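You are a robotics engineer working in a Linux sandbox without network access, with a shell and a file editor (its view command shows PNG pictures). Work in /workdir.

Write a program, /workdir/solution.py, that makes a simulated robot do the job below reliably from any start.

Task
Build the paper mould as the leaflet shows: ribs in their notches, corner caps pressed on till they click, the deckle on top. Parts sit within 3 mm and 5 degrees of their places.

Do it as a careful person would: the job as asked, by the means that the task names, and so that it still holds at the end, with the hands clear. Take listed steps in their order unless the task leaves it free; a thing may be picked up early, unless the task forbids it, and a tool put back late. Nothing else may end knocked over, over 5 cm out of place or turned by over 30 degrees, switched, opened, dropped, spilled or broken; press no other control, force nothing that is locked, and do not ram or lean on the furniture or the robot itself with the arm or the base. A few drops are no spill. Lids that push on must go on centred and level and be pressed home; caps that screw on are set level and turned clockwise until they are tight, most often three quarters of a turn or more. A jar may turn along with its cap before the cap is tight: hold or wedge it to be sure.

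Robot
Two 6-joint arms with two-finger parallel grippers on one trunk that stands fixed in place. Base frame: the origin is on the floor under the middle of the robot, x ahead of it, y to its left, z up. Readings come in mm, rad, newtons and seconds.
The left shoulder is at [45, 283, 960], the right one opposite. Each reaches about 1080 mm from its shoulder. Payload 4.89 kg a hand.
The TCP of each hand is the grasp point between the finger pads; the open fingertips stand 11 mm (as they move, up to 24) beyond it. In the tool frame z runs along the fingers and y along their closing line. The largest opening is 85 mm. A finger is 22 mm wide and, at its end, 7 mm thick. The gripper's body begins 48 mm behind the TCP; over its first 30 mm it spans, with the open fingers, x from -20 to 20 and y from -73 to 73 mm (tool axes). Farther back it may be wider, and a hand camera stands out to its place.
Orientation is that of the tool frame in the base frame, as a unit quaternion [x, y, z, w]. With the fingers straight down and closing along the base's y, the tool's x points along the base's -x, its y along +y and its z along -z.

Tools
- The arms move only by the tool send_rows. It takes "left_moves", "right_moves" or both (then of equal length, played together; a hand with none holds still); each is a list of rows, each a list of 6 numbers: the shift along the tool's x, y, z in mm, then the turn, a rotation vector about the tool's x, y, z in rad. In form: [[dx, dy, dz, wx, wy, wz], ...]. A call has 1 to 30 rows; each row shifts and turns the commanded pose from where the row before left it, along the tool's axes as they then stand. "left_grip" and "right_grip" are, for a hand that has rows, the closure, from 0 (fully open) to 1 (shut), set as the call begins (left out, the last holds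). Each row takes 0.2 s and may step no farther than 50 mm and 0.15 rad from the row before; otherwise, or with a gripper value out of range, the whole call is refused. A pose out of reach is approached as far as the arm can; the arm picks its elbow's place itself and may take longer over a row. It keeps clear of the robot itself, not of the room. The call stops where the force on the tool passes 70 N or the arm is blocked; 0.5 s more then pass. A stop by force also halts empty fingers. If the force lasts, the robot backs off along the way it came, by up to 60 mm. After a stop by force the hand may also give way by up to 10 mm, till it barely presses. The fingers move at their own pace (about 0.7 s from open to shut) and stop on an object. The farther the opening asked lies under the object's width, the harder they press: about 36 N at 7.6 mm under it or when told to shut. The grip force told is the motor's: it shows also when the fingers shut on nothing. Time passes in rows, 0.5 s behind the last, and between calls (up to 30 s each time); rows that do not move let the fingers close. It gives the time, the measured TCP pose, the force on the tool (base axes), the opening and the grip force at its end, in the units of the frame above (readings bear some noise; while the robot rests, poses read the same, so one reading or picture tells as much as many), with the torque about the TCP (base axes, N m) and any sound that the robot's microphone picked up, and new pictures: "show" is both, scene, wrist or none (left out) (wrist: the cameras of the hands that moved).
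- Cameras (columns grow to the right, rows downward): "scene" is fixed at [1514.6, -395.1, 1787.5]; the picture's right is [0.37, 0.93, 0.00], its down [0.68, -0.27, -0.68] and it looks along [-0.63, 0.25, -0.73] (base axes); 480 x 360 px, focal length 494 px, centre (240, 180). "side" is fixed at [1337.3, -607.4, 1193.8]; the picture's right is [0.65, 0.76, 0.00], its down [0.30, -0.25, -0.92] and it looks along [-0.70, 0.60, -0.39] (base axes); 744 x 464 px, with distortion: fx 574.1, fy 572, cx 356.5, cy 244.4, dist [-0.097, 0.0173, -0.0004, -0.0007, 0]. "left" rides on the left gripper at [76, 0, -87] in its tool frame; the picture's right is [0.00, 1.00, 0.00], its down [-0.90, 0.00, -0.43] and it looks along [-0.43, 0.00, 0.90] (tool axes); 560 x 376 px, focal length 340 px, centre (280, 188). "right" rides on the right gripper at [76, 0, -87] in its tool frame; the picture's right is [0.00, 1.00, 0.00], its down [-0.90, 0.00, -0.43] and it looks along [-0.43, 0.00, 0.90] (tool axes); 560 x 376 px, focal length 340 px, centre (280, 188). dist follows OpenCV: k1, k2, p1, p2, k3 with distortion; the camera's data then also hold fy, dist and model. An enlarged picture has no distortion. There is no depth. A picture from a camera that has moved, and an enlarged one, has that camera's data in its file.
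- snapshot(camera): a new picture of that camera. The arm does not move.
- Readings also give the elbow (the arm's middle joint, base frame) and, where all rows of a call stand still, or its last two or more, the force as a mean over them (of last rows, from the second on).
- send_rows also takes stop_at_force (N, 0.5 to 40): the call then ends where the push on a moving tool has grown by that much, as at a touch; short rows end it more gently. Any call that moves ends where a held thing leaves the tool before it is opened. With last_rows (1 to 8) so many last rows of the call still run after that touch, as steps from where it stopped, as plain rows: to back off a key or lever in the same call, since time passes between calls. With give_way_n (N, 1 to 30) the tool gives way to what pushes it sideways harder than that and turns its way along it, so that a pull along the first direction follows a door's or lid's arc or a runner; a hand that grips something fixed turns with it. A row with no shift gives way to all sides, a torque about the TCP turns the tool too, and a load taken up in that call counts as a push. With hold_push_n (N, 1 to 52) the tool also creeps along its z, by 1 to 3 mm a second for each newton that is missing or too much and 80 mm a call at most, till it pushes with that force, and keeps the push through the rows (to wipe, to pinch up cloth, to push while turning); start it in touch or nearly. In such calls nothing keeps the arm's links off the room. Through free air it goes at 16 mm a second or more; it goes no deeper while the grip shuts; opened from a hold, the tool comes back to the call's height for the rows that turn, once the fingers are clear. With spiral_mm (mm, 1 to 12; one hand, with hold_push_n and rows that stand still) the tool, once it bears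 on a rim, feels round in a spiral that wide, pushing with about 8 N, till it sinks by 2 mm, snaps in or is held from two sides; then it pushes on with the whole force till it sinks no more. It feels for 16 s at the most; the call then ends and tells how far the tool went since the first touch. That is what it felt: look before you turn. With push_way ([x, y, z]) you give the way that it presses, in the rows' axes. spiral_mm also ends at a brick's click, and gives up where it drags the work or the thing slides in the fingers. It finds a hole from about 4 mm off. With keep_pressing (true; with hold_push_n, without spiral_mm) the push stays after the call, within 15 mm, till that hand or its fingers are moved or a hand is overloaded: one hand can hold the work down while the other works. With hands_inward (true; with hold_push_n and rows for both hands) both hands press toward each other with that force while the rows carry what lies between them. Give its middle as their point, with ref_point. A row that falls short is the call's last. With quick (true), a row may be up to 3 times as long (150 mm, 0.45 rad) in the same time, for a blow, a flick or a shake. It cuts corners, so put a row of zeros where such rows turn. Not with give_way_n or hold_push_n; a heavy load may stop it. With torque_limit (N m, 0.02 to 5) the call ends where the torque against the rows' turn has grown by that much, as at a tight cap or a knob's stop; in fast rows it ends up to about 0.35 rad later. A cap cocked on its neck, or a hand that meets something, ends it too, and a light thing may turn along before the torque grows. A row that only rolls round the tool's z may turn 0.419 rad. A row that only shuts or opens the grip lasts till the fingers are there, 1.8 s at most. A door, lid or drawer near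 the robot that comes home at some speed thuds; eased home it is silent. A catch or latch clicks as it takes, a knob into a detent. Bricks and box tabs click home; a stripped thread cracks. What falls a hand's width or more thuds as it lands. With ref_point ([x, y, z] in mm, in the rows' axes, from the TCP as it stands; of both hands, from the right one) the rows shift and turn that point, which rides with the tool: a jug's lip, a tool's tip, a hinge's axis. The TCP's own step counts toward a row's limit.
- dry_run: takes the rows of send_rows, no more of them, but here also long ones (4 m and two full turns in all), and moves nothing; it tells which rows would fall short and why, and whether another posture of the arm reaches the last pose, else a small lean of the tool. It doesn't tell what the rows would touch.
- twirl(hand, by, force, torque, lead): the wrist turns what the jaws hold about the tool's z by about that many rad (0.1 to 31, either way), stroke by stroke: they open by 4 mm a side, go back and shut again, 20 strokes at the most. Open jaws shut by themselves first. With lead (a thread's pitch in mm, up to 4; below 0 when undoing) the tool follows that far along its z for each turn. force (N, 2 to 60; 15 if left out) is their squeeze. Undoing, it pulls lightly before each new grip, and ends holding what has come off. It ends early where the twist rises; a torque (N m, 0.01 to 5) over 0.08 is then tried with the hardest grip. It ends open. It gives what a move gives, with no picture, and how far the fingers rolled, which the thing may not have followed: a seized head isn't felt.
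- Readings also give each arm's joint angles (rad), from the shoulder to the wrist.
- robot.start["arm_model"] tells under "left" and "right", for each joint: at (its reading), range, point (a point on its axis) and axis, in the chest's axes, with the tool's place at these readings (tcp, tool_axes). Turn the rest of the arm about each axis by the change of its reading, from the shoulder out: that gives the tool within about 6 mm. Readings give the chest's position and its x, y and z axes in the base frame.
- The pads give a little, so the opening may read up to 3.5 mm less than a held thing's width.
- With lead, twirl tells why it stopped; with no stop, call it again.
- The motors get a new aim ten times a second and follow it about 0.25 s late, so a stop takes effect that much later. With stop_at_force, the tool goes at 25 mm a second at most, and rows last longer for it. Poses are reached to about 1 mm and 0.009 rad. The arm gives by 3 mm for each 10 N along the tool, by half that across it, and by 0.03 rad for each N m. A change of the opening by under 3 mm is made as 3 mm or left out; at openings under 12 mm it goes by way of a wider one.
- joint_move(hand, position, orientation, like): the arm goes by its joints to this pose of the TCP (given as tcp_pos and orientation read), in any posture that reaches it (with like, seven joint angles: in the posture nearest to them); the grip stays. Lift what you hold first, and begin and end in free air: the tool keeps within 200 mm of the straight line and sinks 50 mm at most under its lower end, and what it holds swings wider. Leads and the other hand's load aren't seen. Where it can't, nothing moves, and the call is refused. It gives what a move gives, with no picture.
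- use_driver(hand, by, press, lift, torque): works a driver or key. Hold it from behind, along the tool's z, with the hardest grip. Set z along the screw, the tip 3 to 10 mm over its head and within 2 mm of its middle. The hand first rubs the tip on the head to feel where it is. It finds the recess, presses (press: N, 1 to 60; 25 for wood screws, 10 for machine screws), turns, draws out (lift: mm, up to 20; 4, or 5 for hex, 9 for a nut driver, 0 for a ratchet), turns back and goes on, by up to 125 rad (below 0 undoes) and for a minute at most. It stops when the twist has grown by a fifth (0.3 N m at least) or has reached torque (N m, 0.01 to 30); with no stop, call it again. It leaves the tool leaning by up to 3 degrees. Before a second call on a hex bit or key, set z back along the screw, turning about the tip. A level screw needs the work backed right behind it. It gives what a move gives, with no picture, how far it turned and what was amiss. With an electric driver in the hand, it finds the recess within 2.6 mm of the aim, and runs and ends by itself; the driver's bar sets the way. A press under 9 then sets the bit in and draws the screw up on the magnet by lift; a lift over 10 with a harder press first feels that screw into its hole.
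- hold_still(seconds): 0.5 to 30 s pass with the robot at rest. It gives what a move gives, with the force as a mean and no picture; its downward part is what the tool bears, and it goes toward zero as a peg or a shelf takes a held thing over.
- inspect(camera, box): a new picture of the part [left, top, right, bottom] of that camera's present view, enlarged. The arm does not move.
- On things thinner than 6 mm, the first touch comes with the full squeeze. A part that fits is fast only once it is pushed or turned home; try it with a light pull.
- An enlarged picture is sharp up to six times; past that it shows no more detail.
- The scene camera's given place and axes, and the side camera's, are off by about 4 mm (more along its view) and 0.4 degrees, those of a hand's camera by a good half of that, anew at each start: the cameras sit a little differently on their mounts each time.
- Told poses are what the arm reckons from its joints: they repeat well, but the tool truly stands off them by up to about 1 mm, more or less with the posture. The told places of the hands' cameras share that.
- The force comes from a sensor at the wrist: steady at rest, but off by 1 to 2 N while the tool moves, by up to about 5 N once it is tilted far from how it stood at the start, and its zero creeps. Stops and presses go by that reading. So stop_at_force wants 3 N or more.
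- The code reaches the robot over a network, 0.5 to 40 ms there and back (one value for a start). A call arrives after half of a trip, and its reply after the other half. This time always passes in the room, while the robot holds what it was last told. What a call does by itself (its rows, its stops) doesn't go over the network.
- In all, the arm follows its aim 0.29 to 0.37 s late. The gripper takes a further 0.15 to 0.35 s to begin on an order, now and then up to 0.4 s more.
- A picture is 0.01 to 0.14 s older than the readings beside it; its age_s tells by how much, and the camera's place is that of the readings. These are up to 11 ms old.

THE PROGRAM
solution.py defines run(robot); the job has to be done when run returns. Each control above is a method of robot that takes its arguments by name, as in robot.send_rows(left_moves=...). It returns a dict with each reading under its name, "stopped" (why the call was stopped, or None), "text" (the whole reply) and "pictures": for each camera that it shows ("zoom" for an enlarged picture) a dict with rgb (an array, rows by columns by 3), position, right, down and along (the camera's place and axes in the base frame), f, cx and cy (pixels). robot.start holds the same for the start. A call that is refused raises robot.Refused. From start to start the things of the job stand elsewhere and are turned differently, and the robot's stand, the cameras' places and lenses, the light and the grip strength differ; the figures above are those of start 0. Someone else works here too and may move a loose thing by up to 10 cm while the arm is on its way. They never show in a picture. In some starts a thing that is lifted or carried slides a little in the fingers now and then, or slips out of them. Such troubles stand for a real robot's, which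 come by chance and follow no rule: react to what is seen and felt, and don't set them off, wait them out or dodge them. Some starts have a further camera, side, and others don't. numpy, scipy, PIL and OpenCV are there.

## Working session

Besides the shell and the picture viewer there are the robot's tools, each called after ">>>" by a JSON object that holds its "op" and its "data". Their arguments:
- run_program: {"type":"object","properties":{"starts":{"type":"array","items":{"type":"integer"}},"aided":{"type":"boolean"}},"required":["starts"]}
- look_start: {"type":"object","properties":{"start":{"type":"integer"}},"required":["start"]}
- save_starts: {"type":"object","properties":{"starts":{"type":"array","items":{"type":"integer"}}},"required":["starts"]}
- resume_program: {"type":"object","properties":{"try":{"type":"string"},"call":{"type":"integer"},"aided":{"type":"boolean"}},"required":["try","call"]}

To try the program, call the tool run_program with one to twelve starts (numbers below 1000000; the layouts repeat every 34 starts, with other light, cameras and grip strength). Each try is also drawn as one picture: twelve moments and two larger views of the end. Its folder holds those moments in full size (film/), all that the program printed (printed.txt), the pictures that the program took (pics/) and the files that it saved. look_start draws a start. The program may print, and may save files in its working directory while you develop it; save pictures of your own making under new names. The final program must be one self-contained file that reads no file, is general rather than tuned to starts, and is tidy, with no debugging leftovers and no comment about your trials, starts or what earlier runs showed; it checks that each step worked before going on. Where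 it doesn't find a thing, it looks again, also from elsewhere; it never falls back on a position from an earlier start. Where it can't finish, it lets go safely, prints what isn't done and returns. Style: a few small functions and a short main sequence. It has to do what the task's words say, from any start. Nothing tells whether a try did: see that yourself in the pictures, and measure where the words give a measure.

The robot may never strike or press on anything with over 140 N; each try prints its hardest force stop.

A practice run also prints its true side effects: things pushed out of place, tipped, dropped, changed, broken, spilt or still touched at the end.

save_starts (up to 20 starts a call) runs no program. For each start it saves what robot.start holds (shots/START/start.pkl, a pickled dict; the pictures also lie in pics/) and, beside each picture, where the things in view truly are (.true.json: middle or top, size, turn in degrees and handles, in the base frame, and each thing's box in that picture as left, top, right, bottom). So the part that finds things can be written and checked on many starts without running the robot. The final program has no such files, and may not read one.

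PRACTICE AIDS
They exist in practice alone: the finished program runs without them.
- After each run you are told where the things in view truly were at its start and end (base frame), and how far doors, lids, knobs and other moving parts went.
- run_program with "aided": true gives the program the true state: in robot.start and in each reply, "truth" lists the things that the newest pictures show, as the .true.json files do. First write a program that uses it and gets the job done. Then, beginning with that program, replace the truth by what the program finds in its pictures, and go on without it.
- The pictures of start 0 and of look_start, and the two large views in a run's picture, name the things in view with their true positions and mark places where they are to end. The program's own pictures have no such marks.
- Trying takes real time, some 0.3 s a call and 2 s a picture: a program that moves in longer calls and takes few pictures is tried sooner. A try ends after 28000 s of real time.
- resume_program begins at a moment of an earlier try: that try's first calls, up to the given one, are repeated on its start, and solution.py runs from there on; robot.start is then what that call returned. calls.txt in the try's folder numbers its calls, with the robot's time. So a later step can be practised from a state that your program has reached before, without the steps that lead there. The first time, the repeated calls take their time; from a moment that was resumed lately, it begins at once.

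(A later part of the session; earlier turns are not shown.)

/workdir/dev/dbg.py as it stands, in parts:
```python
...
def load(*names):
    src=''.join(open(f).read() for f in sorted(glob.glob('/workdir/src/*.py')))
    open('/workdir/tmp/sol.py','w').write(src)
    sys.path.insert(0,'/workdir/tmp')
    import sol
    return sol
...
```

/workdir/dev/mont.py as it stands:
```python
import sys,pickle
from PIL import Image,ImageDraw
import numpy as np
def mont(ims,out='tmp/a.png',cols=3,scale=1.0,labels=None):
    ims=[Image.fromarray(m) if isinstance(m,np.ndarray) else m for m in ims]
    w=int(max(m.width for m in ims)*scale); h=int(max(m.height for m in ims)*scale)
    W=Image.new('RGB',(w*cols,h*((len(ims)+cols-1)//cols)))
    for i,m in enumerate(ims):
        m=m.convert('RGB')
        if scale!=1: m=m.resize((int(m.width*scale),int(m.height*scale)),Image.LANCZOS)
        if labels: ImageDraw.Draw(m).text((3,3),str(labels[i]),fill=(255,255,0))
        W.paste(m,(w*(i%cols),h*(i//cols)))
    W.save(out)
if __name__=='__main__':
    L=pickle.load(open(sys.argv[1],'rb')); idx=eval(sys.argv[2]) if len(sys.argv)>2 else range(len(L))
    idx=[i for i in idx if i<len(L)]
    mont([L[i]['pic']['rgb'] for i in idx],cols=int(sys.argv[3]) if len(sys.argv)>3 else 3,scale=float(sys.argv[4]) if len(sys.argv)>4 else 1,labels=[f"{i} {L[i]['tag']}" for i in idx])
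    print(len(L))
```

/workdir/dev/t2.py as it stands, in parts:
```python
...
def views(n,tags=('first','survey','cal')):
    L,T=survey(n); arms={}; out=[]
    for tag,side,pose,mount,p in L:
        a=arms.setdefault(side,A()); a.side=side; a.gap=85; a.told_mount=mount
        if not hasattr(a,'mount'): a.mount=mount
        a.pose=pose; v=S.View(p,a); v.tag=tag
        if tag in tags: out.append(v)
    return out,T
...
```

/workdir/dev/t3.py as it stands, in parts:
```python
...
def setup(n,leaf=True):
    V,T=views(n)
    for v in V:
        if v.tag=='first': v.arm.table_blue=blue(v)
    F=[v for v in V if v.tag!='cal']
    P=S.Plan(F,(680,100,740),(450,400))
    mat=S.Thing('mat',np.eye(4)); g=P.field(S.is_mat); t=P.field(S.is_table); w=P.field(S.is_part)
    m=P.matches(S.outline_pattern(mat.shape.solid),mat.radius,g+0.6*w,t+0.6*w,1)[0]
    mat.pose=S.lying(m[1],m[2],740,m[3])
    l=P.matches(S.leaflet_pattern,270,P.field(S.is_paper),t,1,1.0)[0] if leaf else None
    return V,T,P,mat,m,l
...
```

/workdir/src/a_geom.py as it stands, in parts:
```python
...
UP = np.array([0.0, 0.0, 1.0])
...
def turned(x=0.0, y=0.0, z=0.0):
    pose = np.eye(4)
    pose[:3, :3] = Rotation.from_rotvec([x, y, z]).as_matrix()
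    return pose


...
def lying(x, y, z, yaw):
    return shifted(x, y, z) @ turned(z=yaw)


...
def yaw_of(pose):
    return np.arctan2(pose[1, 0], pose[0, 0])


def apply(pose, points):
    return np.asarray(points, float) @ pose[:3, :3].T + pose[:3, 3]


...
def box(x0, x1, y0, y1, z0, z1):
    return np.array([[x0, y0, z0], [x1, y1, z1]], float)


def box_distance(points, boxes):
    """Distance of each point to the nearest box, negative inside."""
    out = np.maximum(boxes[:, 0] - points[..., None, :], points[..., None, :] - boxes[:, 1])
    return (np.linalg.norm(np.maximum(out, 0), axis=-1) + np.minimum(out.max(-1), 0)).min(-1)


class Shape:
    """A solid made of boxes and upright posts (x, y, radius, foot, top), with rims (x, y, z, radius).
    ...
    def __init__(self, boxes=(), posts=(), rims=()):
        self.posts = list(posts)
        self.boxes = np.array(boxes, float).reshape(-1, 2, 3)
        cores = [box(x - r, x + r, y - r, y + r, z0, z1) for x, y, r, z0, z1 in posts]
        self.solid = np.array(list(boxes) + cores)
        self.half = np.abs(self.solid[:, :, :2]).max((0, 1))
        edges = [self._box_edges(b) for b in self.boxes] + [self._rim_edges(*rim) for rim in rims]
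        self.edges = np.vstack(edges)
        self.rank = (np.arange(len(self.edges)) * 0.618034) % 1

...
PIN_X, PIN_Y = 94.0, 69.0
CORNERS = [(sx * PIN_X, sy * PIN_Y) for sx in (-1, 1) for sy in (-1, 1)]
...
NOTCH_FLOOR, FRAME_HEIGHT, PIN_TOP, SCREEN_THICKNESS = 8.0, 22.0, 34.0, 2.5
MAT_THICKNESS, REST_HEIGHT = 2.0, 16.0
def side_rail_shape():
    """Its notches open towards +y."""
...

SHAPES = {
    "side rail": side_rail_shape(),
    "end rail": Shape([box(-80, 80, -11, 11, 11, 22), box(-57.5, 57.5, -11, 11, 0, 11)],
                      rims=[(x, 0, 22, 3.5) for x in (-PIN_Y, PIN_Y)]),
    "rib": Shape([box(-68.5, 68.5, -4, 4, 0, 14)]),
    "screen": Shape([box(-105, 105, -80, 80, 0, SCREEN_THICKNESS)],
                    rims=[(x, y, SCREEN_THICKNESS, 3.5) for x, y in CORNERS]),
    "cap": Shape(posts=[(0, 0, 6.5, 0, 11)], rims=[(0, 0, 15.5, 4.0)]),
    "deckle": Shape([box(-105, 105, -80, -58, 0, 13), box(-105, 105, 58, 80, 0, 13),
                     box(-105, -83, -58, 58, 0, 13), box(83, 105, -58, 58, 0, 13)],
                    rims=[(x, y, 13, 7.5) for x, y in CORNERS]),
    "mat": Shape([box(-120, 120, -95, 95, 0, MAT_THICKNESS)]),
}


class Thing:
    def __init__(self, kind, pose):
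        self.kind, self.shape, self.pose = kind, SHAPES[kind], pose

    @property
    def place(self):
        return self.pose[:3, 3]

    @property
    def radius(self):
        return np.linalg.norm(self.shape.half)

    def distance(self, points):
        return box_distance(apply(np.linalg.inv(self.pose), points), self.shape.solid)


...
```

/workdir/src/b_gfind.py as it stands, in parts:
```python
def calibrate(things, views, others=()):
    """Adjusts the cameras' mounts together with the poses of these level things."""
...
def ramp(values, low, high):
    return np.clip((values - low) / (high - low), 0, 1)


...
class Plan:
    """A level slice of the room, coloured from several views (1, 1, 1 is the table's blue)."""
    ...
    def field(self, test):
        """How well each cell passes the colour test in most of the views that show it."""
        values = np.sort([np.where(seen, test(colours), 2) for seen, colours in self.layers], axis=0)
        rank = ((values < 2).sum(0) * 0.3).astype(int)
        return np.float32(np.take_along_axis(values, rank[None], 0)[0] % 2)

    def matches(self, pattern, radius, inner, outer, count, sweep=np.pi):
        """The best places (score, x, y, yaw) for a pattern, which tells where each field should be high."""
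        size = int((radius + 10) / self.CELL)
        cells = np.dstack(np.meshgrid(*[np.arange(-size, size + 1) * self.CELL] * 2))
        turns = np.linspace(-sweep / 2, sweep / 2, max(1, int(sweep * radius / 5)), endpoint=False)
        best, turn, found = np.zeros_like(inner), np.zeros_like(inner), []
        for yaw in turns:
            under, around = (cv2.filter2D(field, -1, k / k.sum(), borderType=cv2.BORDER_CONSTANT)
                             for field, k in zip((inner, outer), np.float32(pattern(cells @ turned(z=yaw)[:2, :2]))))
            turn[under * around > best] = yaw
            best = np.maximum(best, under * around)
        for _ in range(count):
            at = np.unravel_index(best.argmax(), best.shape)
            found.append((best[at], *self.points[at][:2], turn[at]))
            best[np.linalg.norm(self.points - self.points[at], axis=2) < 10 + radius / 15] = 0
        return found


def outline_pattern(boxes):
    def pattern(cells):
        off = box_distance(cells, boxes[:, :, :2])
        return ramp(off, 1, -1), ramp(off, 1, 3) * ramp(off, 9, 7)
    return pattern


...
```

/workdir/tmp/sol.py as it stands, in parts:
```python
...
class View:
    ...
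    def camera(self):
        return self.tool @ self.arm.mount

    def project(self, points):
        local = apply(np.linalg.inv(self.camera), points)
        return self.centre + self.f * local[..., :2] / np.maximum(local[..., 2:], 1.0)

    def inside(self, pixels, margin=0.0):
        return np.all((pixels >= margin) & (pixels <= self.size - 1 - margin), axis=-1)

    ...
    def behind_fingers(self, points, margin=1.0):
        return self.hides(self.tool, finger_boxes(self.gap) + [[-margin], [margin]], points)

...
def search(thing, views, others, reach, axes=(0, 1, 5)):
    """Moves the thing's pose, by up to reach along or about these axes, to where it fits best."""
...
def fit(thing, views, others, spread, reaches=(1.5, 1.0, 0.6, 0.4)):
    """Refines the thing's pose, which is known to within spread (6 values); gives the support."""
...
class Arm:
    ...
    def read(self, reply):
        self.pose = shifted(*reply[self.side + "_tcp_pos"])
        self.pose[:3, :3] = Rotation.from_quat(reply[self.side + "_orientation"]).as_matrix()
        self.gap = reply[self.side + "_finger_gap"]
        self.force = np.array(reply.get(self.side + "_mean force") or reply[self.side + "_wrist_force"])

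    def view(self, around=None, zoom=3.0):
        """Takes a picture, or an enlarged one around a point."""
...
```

View /workdir/tmp/a.png

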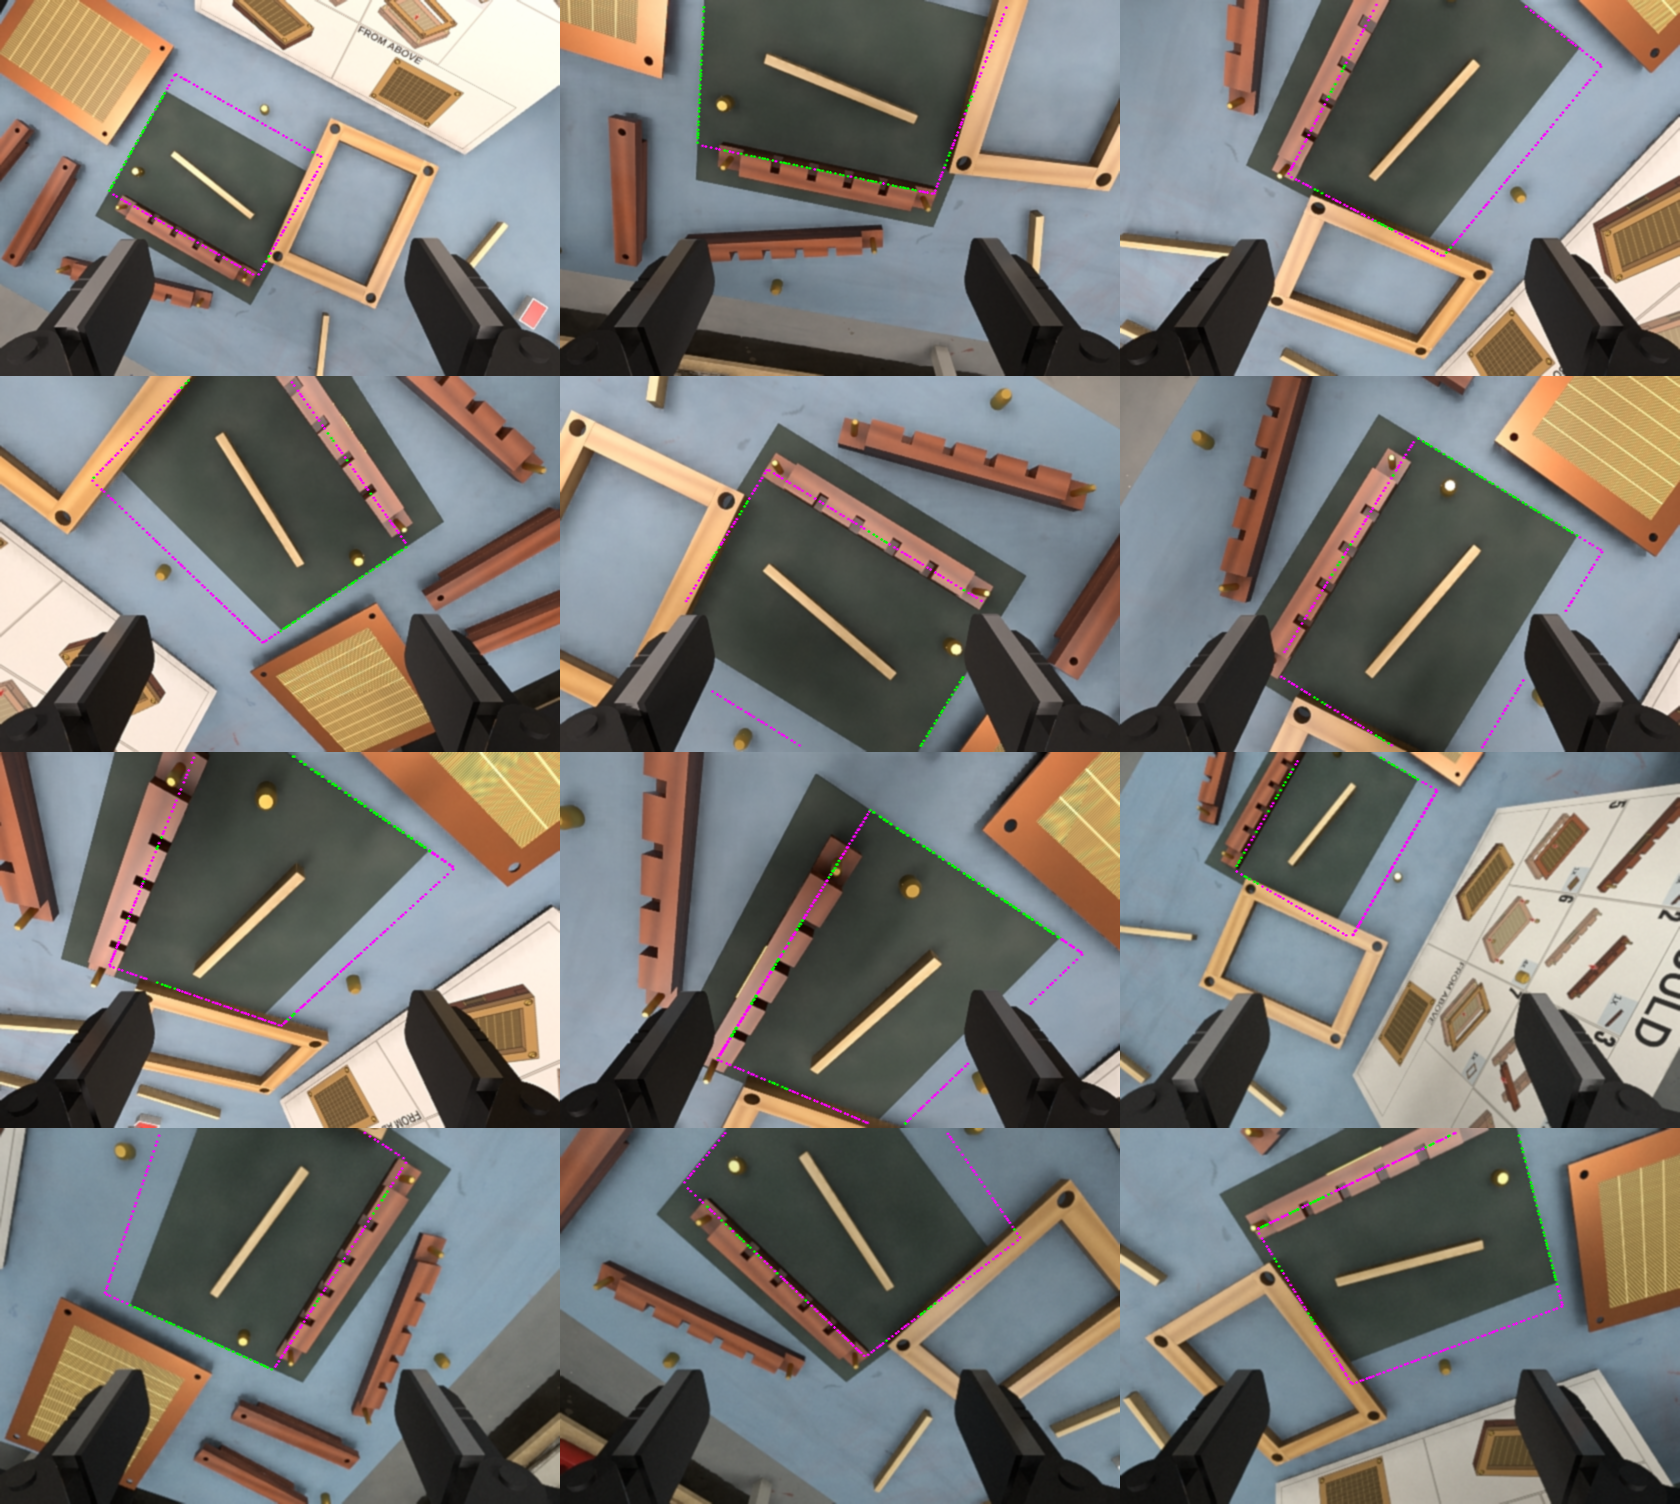

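```bash
cd /workdir && sed -i 's/box(-120, 120, -95, 95,/box(-125, 125, -100, 100,/' src/a_geom.py && sed -i 's/g+0.6\*w,t+0.6\*w/g+0.3*w,1-g/' dev/t3.py && python3 dev/t3.py
```

```text
3 [  0.79 698.   -30.     0.  ] leaf 0.6 [-0.3  -2.72  0.01] | mat [698.98 -30.2  738.57] 0.0001 0.99 3.2
     [ 2.3   2.   -1.25  2.26 -1.18 -3.77] [-0.11  0.98 -4.27 -2.99  2.34 -0.82]
35 [  0.91 598.    18.     0.  ] leaf 0.67 [-2.35 -0.06  0.  ] | mat [599.48  19.84 739.35] 0.0004 0.92 3.2
     [-0.14 -0.33  0.15 -0.45 -0.39  0.47] [ 0.63 -0.78  1.16  1.9  -3.18 -0.12]
36 [  0.84 650.    18.     0.  ] leaf 0.55 [-7.68 -0.01 -0.02] | mat [649.93  19.52 739.4 ] -0.0009 0.89 3.1
     [-0.07 -3.31 -1.29 -4.5  -2.78  4.39] [ 0.62  1.77 -3.16 -4.54 -2.03  3.5 ]
38 [  0.78 700.   -30.     0.  ] leaf 0.55 [ 1. -1.  0.] | mat [699.43 -29.89 739.3 ] -0.0005 0.94 3.2
     [-1.03 -0.46 -1.17 -0.34 -4.69 -3.92] [-0.48  0.53 -0.01 -2.46 -1.27 -3.98]
42 [  0.93 600.   -28.     0.  ] leaf 0.69 [ 1.37 -1.37  0.01] | mat [600.13 -29.64 739.65] -0.0005 0.93 3.1
     [-1.78 -1.99 -0.39  4.19 -0.9  -0.32] [ 2.37  1.26 -6.24  4.31 -6.04 -3.27]
45 [  0.73 648.    68.     0.  ] leaf 0.45 [-4.3  -3.23  0.01] | mat [649.71  70.05 738.99] 0.0003 0.93 3.1
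     [ 2.45 -1.73  1.82  3.48  1.44 -4.05] [ 0.62  2.55 -2.66 -3.05  5.64  2.69]
49 [  0.74 598.   -82.     0.  ] leaf 0.43 [-7.35 -3.06 -0.03] | mat [600.13 -80.05 739.34] -0.0004 0.87 3.1
     [ 0.79  1.5   7.96 -1.46 -4.65  5.31] [ 1.86  1.11  3.97 -3.35  3.33  1.99]
54 [  0.79 698.    68.     0.  ] leaf 0.52 [-0.65 -3.06 -0.  ] | mat [699.78  70.5  739.65] 0.0011 0.88 3.2
     [ 0.78 -1.22  4.53 -2.72  6.51 -3.71] [ 3.67  1.16 -4.76  2.68  0.71 -2.09]
55 [  0.85 602.   -30.     0.  ] leaf 0.64 [-1.68 -0.01 -0.02] | mat [600.47 -30.56 738.74] 0.0007 0.95 3.3
     [-1.51  0.44  2.61 -1.    2.93  0.33] [-1.6  -1.71 -0.57 -0.25 -2.77  2.96]
59 [  0.75 650.    20.     0.  ] leaf 0.61 [ 2.68 -1.01  0.02] | mat [649.61  20.26 739.1 ] -0.0006 0.82 3.3
     [-0.34 -0.45 -0.18  0.9  -2.21 -4.68] [-0.56 -1.    1.87 -2.11  2.78  0.  ]
63 [  0.86 602.   -80.     0.  ] leaf 0.66 [-1.65 -1.06 -0.  ] | mat [600.26 -80.14 739.68] -0.0006 0.97 3.2
     [ 0.27 -1.67  1.19 -1.95  1.51  2.3 ] [ 0.68 -2.8   1.37 -0.08  1.31  3.91]
66 [  0.75 650.    18.     0.  ] leaf 0.5 [-5.37 -2.37  0.01] | mat [649.9   19.72 739.46] 0.0017 0.72 3.3
     [ 0.95 -1.39 -1.09 -3.34 -1.73 -1.73] [ 1.62 -0.44  1.41 -1.46  7.08  2.95]
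67 [  0.76 650.    20.     0.  ] leaf 0.63 [ 0.32 -0.01  0.  ] | mat [650.22  19.76 739.68] 0.0017 0.85 3.3
     [-0.63 -1.25  2.08 -2.27 -0.94 -0.22] [-0.39 -0.83  3.91  0.21  1.07  0.42]
```

View /workdir/tmp/a.png

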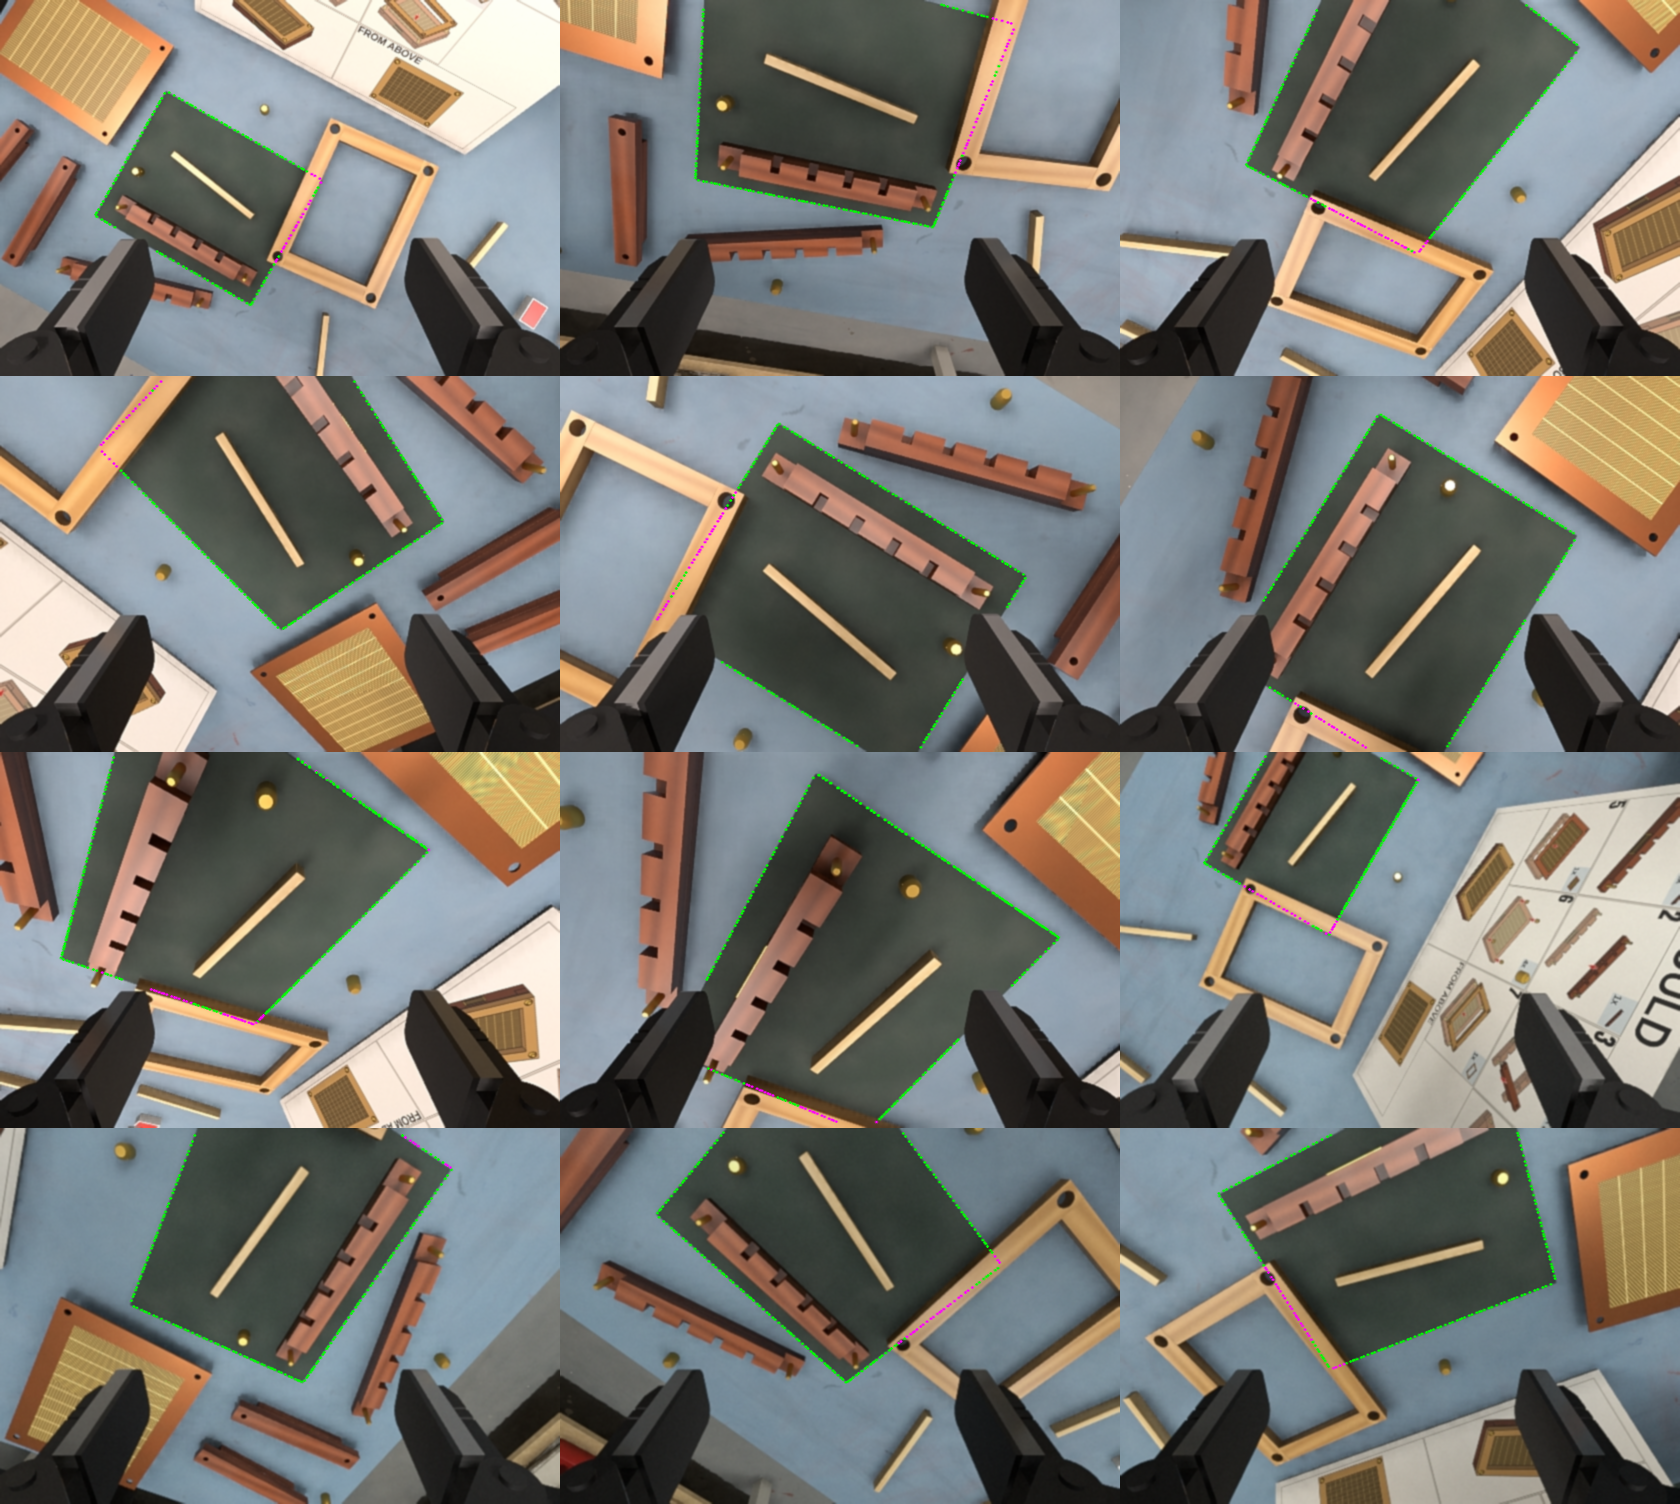

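```bash
cd /workdir && cat >> src/b_gfind.py <<'E'


LYING_SPREAD = [3, 3, 1.0, 0.03, 0.008, 0.05]


def best_views(thing, views, count=3):
    """The views that show the thing nearest and most fully."""
    points = apply(thing.pose, thing.shape.edges[::15, :3])
    shown = [(view.inside(view.project(points), 6) & ~view.behind_fingers(points)).mean() for view in views]
    worth = [share ** 2 * view.f / np.linalg.norm(view.camera[:3, 3] - thing.place) for share, view in zip(shown, views)]
    return [views[i] for i in np.argsort(worth)[::-1][:count] if shown[i] > 0.3]


def recognise(kind, pose, views, others):
    """Fits a part of this kind at about this pose, either way round; gives its support and the part."""
    trials = []
    for flip in (0, np.pi) if kind == "side rail" else (0,):
        thing = Thing(kind, pose @ turned(z=flip))
        chosen = best_views(thing, views)
        search(thing, chosen, others, 3.0, (0, 1) if kind == "cap" else (0, 1, 5))
        trials.append((fit(thing, chosen, others, LYING_SPREAD, (2, 1.5, 1, 0.6)), thing))
    return max(trials, key=lambda trial: trial[0])


def find_parts(kinds, views, centre, half, known):
    """Looks for one part of each listed kind, the largest first, in this stretch of the table."""
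    plan = Plan(views, np.add(centre, 10 * UP), half)
    warm, found = plan.field(is_part), []
    free = 1 - warm
    def strike(thing):
        near = np.linalg.norm(plan.points - thing.place, axis=2) < thing.radius + 10
        off = box_distance(apply(np.linalg.inv(thing.pose), plan.points[near])[:, :2], thing.shape.solid[:, :, :2])
        warm[near] *= off > 2
        free[near] = np.maximum(free[near], off < 4)
    for thing in known:
        strike(thing)
    for kind in sorted(set(kinds), key=lambda kind: -Thing(kind, None).shape.area):
        shape, wanted = SHAPES[kind], kinds.count(kind)
        height = centre[2] + (REST_HEIGHT if kind == "screen" else 0.7)
        places = plan.matches(outline_pattern(shape.solid), np.linalg.norm(shape.half), warm, free, wanted + 2,
                              0 if kind == "cap" else np.pi)
        trials = [(score, *recognise(kind, lying(x, y, height, yaw), views, known + found)) for score, x, y, yaw in places if score > 0.25]
        DEBUG(kind, trials)
        for score, fitting, thing in sorted(trials, key=lambda trial: -trial[0] * trial[1]):
            if wanted and fitting > 0.45 and all(np.linalg.norm(thing.place - other.place) > 10 for other in found):
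                found.append(thing)
                strike(thing)
                wanted -= 1
    return found
E
sed -i 's/^        self.half = np.abs(self.solid\[:, :, :2\]).max((0, 1))$/&\n        self.area = self.half.prod() * (1 + len(boxes) ** -1.0 if len(boxes) else 1)/' src/a_geom.py
cat > dev/t4.py <<'E'
from t3 import *
KINDS=['side rail']*2+['end rail']*2+['rib']*4+['screen']+['cap']*4+['deckle']
NAME={'labelled side rail':'side rail','plain side rail':'side rail','end rail':'end rail','mould rib':'rib','wire screen':'screen','deckle frame':'deckle','corner cap':'cap'}
def dbg(kind,trials): print('  ',kind,' '.join(f'{a:.2f}/{b:.2f}' for a,b,c in trials),end=';')
S.DEBUG=dbg
def err(t,T):
    c=[x for x in T if NAME.get(x['name'])==t.kind]
    x=min(c,key=lambda x:np.linalg.norm(np.array(x['centre'][:2])-t.place[:2]))
    yaw=np.degrees(S.yaw_of(t.pose))-x['yaw']-(90 if t.kind in('rib','end rail') else 0)
    per=360 if t.kind=='side rail' else 180
    return np.r_[t.place[:2]-x['centre'][:2],t.place[2]-x['foot_top_z'][0],0 if t.kind=='cap' else (yaw+per/2)%per-per/2]
if __name__=='__main__':
  out={}
  for n in ALL:
    V,T,P,mat,m,l=setup(n,False)
    C=[v for v in V if v.tag in('cal','first')]
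    S.calibrate([mat],C); t0=time.time()
    F=S.find_parts(KINDS,V,np.r_[mat.place[:2]+[40,-20],740],(480,260),[])
    print('\n',n,len(F),round(time.time()-t0,1),[(t.kind,err(t,T).round(1)) for t in F if np.abs(err(t,T)).max()>2])
    out[n]=([(t.kind,t.pose) for t in F],mat.pose,{v.arm.side:v.arm.mount for v in V})
  pickle.dump(out,open('tmp/found.pkl','wb'))
E
python3 dev/t4.py
```

```text
   screen 0.90/1.00 0.71/0.50 0.70/0.63;   deckle 0.93/0.79 0.52/0.48 0.49/0.50;   end rail 0.93/0.90 0.92/0.61 0.91/0.67 0.86/0.87;   side rail 0.98/0.85 0.86/0.96 0.86/0.46 0.86/0.45;   rib 0.94/0.80 0.90/0.78 0.90/0.95 0.89/0.97 0.81/0.72 0.81/0.68;   cap 0.73/0.88 0.71/0.99 0.71/0.83 0.67/0.35 0.66/1.00 0.65/0.43;
 3 14 6.0 [('end rail', array([-2. , -0.3,  0.3, -0.1])), ('end rail', array([-2.1, -0. ,  0.1,  0.3]))]
   screen 0.98/0.89 0.71/0.55 0.70/0.60;   deckle 0.97/0.88 0.49/0.43 0.49/0.48;   end rail 0.95/0.88 0.85/0.92 0.84/0.66 0.83/0.68;   side rail 0.88/0.92 0.87/0.88 0.78/0.50 0.77/0.50;   rib 0.91/0.78 0.89/0.87 0.85/0.85 0.81/0.96 0.80/0.63 0.78/0.62;   cap 0.74/0.83 0.70/0.35 0.69/0.33 0.66/0.38 0.65/0.77 0.65/0.35;
 35 12 6.0 []
   screen 0.97/0.92 0.72/0.59 0.70/0.62;   deckle 0.93/0.83 0.48/0.39 0.47/0.48;   end rail 0.93/0.89 0.86/0.88 0.83/0.63 0.81/0.62;   side rail 0.89/0.92 0.84/0.89 0.79/0.45 0.77/0.44;   rib 0.82/0.96 0.81/0.87 0.77/0.84 0.72/0.78 0.70/0.74 0.70/0.79;   cap 0.75/0.92 0.70/0.95 0.64/0.19 0.64/0.17 0.64/0.96 0.63/0.40;
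 36 13 6.0 []
   screen 0.94/0.99 0.70/0.63 0.70/0.49;   deckle 0.94/0.78 0.49/0.45 0.48/0.38;   end rail 0.95/0.90 0.93/0.86 0.88/0.72 0.87/0.73;   side rail 0.94/0.94 0.82/0.51 0.82/0.55 0.75/0.56;   rib 0.95/0.75 0.93/0.56 0.91/0.81 0.90/0.76 0.84/0.66 0.82/0.50;   cap 0.71/0.29 0.70/0.81 0.67/0.91 0.67/0.88 0.65/0.26 0.65/0.82;
 38 14 6.0 [('side rail', array([   9.5,   10. ,    0.9, -179.9])), ('rib', array([  3.8, -15.9,  -0.5,   0. ]))]
   screen 0.95/1.00 0.70/0.50 0.70/0.63;   deckle 0.96/0.86 0.49/0.43 0.49/0.40;   end rail 0.96/0.98 0.88/0.89 0.84/0.66 0.84/0.70;   side rail 0.91/0.89 0.80/0.37 0.79/0.43 0.76/0.94;   rib 0.92/0.88 0.89/0.88 0.88/0.86 0.83/0.99 0.81/0.76 0.79/0.75;   cap 0.70/0.26 0.70/0.99 0.68/0.94 0.65/0.42 0.64/0.33 0.62/0.15;
 42 12 5.8 []
   screen 0.97/1.00 0.70/0.51 0.70/0.62;   deckle 0.95/0.91 0.49/0.43 0.49/0.46;   end rail 0.91/0.95 0.85/0.65 0.85/0.63 0.83/0.76;   side rail 0.94/0.86 0.83/0.46 0.82/0.42 0.75/0.54;   rib 0.96/0.97 0.95/0.97 0.92/0.99 0.91/0.97 0.83/0.81 0.83/0.84;   cap 0.78/0.82 0.73/0.98 0.70/0.87 0.69/0.97 0.67/0.30 0.65/0.45;
 45 14 5.8 [('end rail', array([196. , -64.5,   0. ,  87.1])), ('side rail', array([-33.4,   5.4,  -0.6,   0.4]))]
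   screen 0.98/0.94 0.71/0.54 0.70/0.64;   deckle 0.91/0.88 0.48/0.49 0.47/0.49;   end rail 0.90/0.89 0.89/0.96 0.86/0.61 0.85/0.67;   side rail 0.92/0.80 0.87/0.95 0.81/0.48 0.81/0.43;   rib 0.96/0.86 0.92/0.85 0.90/0.87 0.89/0.98 0.83/0.74 0.83/0.75;   cap 0.89/0.97 0.72/0.90 0.71/1.00 0.69/0.88 0.61/0.33 0.60/0.38;
 49 14 5.8 []
   screen 0.98/0.99 0.72/0.53 0.70/0.62;   deckle 0.93/0.82 0.50/0.46 0.48/0.39;   end rail 0.95/0.85 0.89/0.80 0.87/0.66 0.87/0.51;   side rail 0.94/0.68 0.91/0.95 0.83/0.51 0.82/0.39;   rib 0.90/0.84 0.90/0.85 0.88/0.84 0.88/0.79 0.79/0.81 0.78/0.69;   cap 0.73/0.68 0.69/0.90 0.67/0.90 0.62/0.84 0.60/0.32 0.59/0.35;
 54 14 5.8 []
   screen 0.93/0.94 0.70/0.54 0.70/0.61;   deckle 0.96/0.85 0.49/0.44 0.49/0.43;   end rail 0.90/0.82 0.86/0.93 0.82/0.62 0.78/0.77;   side rail 0.82/0.82 0.80/0.94 0.76/0.41 0.71/0.53;   rib 0.93/0.85 0.90/0.86 0.89/0.76 0.85/0.86 0.80/0.60 0.80/0.71;   cap 0.75/0.78 0.73/0.34 0.73/0.53 0.71/0.75 0.69/0.84 0.67/0.79;
 55 14 5.8 []
   screen 0.99/1.00 0.71/0.51 0.71/0.64;   deckle 0.93/0.85 0.51/0.33 0.49/0.42;   end rail 0.92/0.87 0.88/0.87 0.87/0.66 0.85/0.72;   side rail 0.87/0.87 0.86/0.73 0.77/0.46 0.77/0.43;   rib 0.95/0.76 0.92/0.92 0.89/0.85 0.88/0.80 0.82/0.72 0.82/0.64;   cap 0.73/0.84 0.72/0.43 0.71/0.79 0.71/0.78 0.71/0.43 0.69/0.90;
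 59 14 5.8 []
   screen 0.96/0.93 0.71/0.54 0.69/0.63;   deckle 0.93/0.82 0.49/0.49 0.49/0.46;   end rail 0.94/0.91 0.90/0.88 0.88/0.71 0.86/0.71;   side rail 0.89/0.92 0.82/0.97 0.81/0.49 0.79/0.46;   rib 0.97/0.97 0.95/0.87 0.86/0.86 0.85/0.99 0.84/0.79 0.84/0.60;   cap 0.77/0.92 0.74/0.70 0.67/0.85 0.66/0.77 0.63/0.38 0.62/0.43;Traceback (most recent call last):
  File "/workdir/dev/t4.py", line 19, in <module>
    print('\n',n,len(F),round(time.time()-t0,1),[(t.kind,err(t,T).round(1)) for t in F if np.abs(err(t,T)).max()>2])
                                                                                                 ~~~^^^^^
  File "/workdir/dev/t4.py", line 8, in err
    x=min(c,key=lambda x:np.linalg.norm(np.array(x['centre'][:2])-t.place[:2]))
ValueError: min() iterable argument is empty
```

```bash
cd /workdir && python3 - <<'E'
p='/workdir/src/a_geom.py'; s=open(p).read()
s=s.replace("        self.area = self.half.prod() * (1 + len(boxes) ** -1.0 if len(boxes) else 1)\n","")
a=s.index('SHAPES = {'); b=s.index('class Thing')
s=s[:a]+'''SHAPES = {
    "mat": Shape([box(-125, 125, -100, 100, 0, MAT_THICKNESS)]),
    "screen": Shape([box(-105, 105, -80, 80, 0, SCREEN_THICKNESS)],
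                    rims=[(x, y, SCREEN_THICKNESS, 3.5) for x, y in CORNERS]),
    "deckle": Shape([box(-105, 105, -80, -58, 0, 12), box(-105, 105, 58, 80, 0, 12),
                     box(-105, -83, -58, 58, 0, 12), box(83, 105, -58, 58, 0, 12)],
                    rims=[(x, y, 12, 7.5) for x, y in CORNERS]),
    "side rail": side_rail_shape(),
    "end rail": Shape([box(-80, 80, -11, 11, 11, 22), box(-57.5, 57.5, -11, 11, 0, 11)],
                      rims=[(x, 0, 22, 3.5) for x in (-PIN_Y, PIN_Y)]),
    "rib": Shape([box(-68.5, 68.5, -4, 4, 0, 14)]),
    "cap": Shape(posts=[(0, 0, 6.5, 0, 11)], rims=[(0, 0, 15.5, 4.0)]),
}


'''+s[b:]
open(p,'w').write(s)
p='/workdir/src/b_gfind.py'; s=open(p).read()
s=s.replace("for kind in sorted(set(kinds), key=lambda kind: -Thing(kind, None).shape.area):","for kind in [kind for kind in SHAPES if kind in kinds]:")
s=s.replace('''            turn[under * around > best] = yaw
            best = np.maximum(best, under * around)
''','''            turn[under * around ** 2 > best] = yaw
            best = np.maximum(best, under * around ** 2)
''')
s=s.replace('''            best[np.linalg.norm(self.points - self.points[at], axis=2) < 10 + radius / 15] = 0
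''','''            local = (self.points - self.points[at]) @ turned(z=turn[at])[:3, :2]
            best[np.hypot(local[..., 0] / (10 + radius), local[..., 1] / 10) < 1] = 0
''')
s=s.replace('''        off = box_distance(cells, boxes[:, :, :2])
        return ramp(off, 1, -1), ramp(off, 1, 3) * ramp(off, 9, 7)
''','''        off = box_distance(cells, boxes[:, :, :2])
        ends = 1 + 2 * (np.abs(cells[..., 0]) > boxes[:, 1, 0].max() - 8)
        return ramp(off, 0, -2) * ends, ramp(off, 1, 3) * ramp(off, 9, 7) * ends
''')
open(p,'w').write(s)
E
sed -i "s/    x=min(c,key/    if not c: return np.zeros(4)\n&/" dev/t4.py; python3 dev/t4.py
```

```text
   screen 0.79/1.00 0.58/0.52 0.58/0.43;   deckle 0.90/0.78 0.49/0.42 0.44/0.39;   side rail 0.97/0.85 0.85/0.96 0.68/0.45 0.66/0.52;   end rail 0.93/0.90 0.83/0.87 0.51/0.13 0.51/0.13;   rib 0.95/0.80 0.93/0.78 0.82/0.97 0.82/0.95 0.68/0.90 0.40/0.41;   cap 0.87/0.88 0.86/0.99 0.84/0.83 0.81/1.00 0.53/0.16 0.52/0.27;
 3 14 5.8 [('end rail', array([-2. , -0.3,  0.3, -0.2])), ('end rail', array([-2.1, -0. ,  0.1,  0.3]))]
   screen 0.97/0.89 0.67/0.50 0.65/0.35;   deckle 0.97/0.89 0.51/0.47 0.50/0.48;   side rail 0.86/0.92 0.82/0.88 0.70/0.47 0.63/0.49;   end rail 0.94/0.88 0.82/0.92 0.49/0.20 0.47/0.26;   rib 0.93/0.87 0.91/0.78 0.80/0.85 0.74/0.96 0.38/0.36 0.38/0.44;   cap 0.86/0.83 0.79/0.78 0.79/0.77 0.77/0.75 0.56/0.35 0.55/0.33;
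 35 14 5.7 [('cap', array([-114.9,   48.1,   -0.1,    0. ])), ('cap', array([-46.4, -25.1,   0.2,   0. ]))]
   screen 0.96/0.92 0.65/0.50 0.65/0.40;   deckle 0.91/0.83 0.49/0.40 0.47/0.44;   side rail 0.87/0.92 0.81/0.89 0.71/0.47 0.63/0.57;   end rail 0.89/0.89 0.83/0.87 0.49/0.25 0.41/0.36;   rib 0.81/0.96 0.79/0.85 0.76/0.78 0.76/0.87 0.42/0.34 0.35/0.47;   cap 0.87/0.92 0.83/0.95 0.80/0.96 0.75/0.86 0.59/0.47 0.51/0.14;
 36 14 5.7 []
   screen 0.90/0.99 0.62/0.41 0.61/0.38;   deckle 0.93/0.78 0.48/0.22 0.47/0.41;   side rail 0.92/0.94 0.71/0.51 0.69/0.46 0.56/0.80;   end rail 0.94/0.90 0.90/0.86 0.44/0.19 0.42/0.11;   rib 0.95/0.75 0.93/0.56 0.93/0.76 0.91/0.82 0.68/0.32 0.55/0.74;   cap 0.83/0.81 0.82/0.91 0.82/0.88 0.80/0.82 0.59/0.00 0.59/0.00;
 38 14 5.5 [('deckle', array([-1.1, -1.1,  2.1, -0.3]))]
   screen 0.93/1.00 0.65/0.39 0.65/0.45;   deckle 0.96/0.85 0.48/0.42 0.47/0.40;   side rail 0.89/0.89 0.72/0.52 0.68/0.94 0.65/0.55;   end rail 0.95/0.98 0.86/0.89 0.46/0.25 0.40/0.20;   rib 0.95/0.88 0.88/0.88 0.87/0.86 0.85/0.99 0.63/0.00 0.63/0.86;   cap 0.85/0.99 0.83/0.94 0.79/0.94 0.65/0.89 0.62/0.26 0.55/0.23;
 42 14 5.8 []
   screen 0.94/1.00 0.64/0.53 0.63/0.39;   deckle 0.94/0.91 0.51/0.46 0.50/0.45;   side rail 0.93/0.86 0.88/0.93 0.66/0.50 0.55/0.56;   end rail 0.89/0.95 0.69/1.00 0.44/0.19 0.42/0.13;   rib 0.97/0.97 0.96/0.97 0.89/0.97 0.88/0.99 0.44/0.96 0.40/0.52;   cap 0.88/0.84 0.87/0.98 0.85/0.87 0.84/0.97 0.51/0.30 0.50/0.45;
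 45 14 6.0 []
   screen 0.97/0.94 0.65/0.38 0.65/0.37;   deckle 0.87/0.88 0.52/0.41 0.47/0.32;   side rail 0.89/0.80 0.88/0.95 0.66/0.47 0.64/0.58;   end rail 0.88/0.89 0.85/0.96 0.47/0.07 0.42/0.19;   rib 0.98/0.86 0.92/0.87 0.89/0.98 0.88/0.85 0.41/0.54 0.41/0.50;   cap 0.94/0.97 0.87/1.00 0.87/0.90 0.84/0.88 0.46/0.44 0.46/0.43;
 49 14 5.9 [('deckle', array([-0.2, -0.5,  2.2, -0.5]))]
   screen 0.98/0.99 0.67/0.45 0.66/0.48;   deckle 0.89/0.82 0.48/0.38 0.46/0.36;   side rail 0.94/0.69 0.88/0.95 0.70/0.46 0.69/0.45;   end rail 0.96/0.85 0.86/0.80 0.54/0.14 0.50/0.17;   rib 0.90/0.79 0.90/0.84 0.82/0.85 0.82/0.84 0.41/0.43 0.41/0.46;   cap 0.83/0.68 0.83/0.90 0.82/0.90 0.79/0.84 0.47/0.32 0.44/0.46;
 54 14 5.9 []
   screen 0.87/0.88 0.61/0.43 0.60/0.55;   deckle 0.95/0.86 0.50/0.48 0.49/0.51;   side rail 0.79/0.82 0.76/0.94 0.72/0.54 0.66/0.43;   end rail 0.93/0.82 0.82/0.93 0.50/0.12 0.45/0.24;   rib 0.93/0.85 0.88/0.76 0.83/0.86 0.80/0.86 0.42/0.42 0.41/0.33;   cap 0.86/0.78 0.85/0.84 0.83/0.75 0.82/0.79 0.54/0.34 0.53/0.53;
 55 14 6.1 []
   screen 0.99/1.00 0.68/0.44 0.67/0.41;   deckle 0.89/0.86 0.47/0.35 0.45/0.38;   side rail 0.82/0.87 0.81/0.73 0.67/0.51 0.63/0.48;   end rail 0.90/0.87 0.85/0.87 0.47/0.20 0.43/0.24;   rib 0.95/0.76 0.90/0.85 0.89/0.92 0.88/0.80 0.40/0.52 0.40/0.41;   cap 0.87/0.84 0.85/0.78 0.84/0.79 0.84/0.90 0.53/0.43 0.52/0.43;
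 59 14 6.2 [('deckle', array([-0.6,  0.6,  2. , -0.4]))]
   screen 0.96/0.93 0.67/0.41 0.67/0.36;   deckle 0.91/0.82 0.48/0.33 0.46/0.34;   side rail 0.87/0.92 0.79/0.97 0.69/0.60 0.68/0.44;   end rail 0.96/0.89 0.88/0.88 0.52/0.19 0.48/0.09;   rib 0.98/0.97 0.91/0.87 0.88/0.99 0.81/0.86 0.48/0.96 0.45/0.64;   cap 0.87/0.92 0.84/0.70 0.83/0.85 0.83/0.77 0.50/0.00 0.47/0.48;
 63 14 6.5 []
   screen 0.96/0.99 0.68/0.48 0.65/0.39;   deckle 0.92/0.87 0.49/0.42 0.48/0.40;   side rail 0.86/0.89 0.83/0.94 0.73/0.42 0.62/0.47;   end rail 0.93/0.85 0.78/0.87 0.42/0.42 0.40/0.13;   rib 0.93/0.86 0.92/1.00 0.92/0.94 0.90/0.95 0.41/0.61 0.41/0.29;   cap 0.83/1.00 0.76/0.83 0.75/0.93 0.71/0.90 0.52/0.35 0.51/0.25;
 66 14 6.7 [('side rail', array([0.1, 1.8, 2.2, 0.1]))]
   screen 0.97/0.91 0.67/0.41 0.66/0.37;   deckle 0.88/0.92 0.49/0.44 0.47/0.46;   side rail 0.94/0.83 0.91/0.93 0.63/0.52 0.62/0.44;   end rail 0.85/0.90 0.83/0.79 0.51/0.24 0.47/0.36;   rib 0.92/0.86 0.88/0.67 0.87/0.87 0.86/0.89 0.38/0.31 0.38/0.39;   cap 0.86/0.83 0.81/0.85 0.81/1.00 0.80/0.79 0.57/0.44 0.49/0.19;
 67 14 6.6 [('rib', array([ 1.3, -0.4, -2.2, -0.1])), ('rib', array([ 0.1, -0.2,  2.8,  0. ])), ('cap', array([-6.3, 53.5, -0.1,  0. ]))]
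```

```bash
cd /workdir && python3 - <<'E'
import json,glob,collections
C=collections.Counter()
for n in range(34):
    for f in glob.glob(f'shots/{n}/pics/*scene.true.json'):
        T=json.load(open(f)); T=T if isinstance(T,list) else T['things']
        for t in T:
            if t['name'] in('deckle frame','wire screen','corner cap','mould rib'): C[(t['name'],tuple(t['size']),t['centre'][2],tuple(t['foot_top_z']),t['tilt'])]+=1
for k,v in sorted(C.items()): print(k,v)
E
python3 - <<'E'
import sys; sys.path.insert(0,'/workdir/dev')
from dbg import *
L=pickle.load(open('/workdir/runs/005_start0/log.pkl','rb'))
mont([L[i]['pic']['rgb'] for i in (3,5,9,13,15,17)],out='/workdir/tmp/a.png',cols=3,scale=1.1)
E
```

```text
('corner cap', (13.0, 13.0, 16.0), 748.0, (740.0, 755.0), 0) 113
('corner cap', (13.0, 13.0, 16.0), 750.0, (742.0, 757.0), 0) 16
('deckle frame', (210.0, 160.0, 13.0), 746.0, (740.0, 753.0), 0) 32
('deckle frame', (210.0, 160.0, 13.0), 748.0, (740.0, 755.0), 1) 1
('deckle frame', (210.0, 160.0, 13.0), 748.0, (740.0, 756.0), 1) 1
('mould rib', (8.0, 137.0, 14.0), 747.0, (740.0, 754.0), 0) 108
('mould rib', (8.0, 137.0, 14.0), 748.0, (740.0, 756.0), 1) 1
('mould rib', (8.0, 137.0, 14.0), 748.0, (740.0, 756.0), 3) 1
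('mould rib', (8.0, 137.0, 14.0), 748.0, (740.0, 757.0), 1) 1
('mould rib', (8.0, 137.0, 14.0), 749.0, (740.0, 757.0), 1) 1
('mould rib', (8.0, 137.0, 14.0), 749.0, (742.0, 756.0), 0) 24
('wire screen', (210.0, 160.0, 2.0), 757.0, (756.0, 758.0), 0) 34
```

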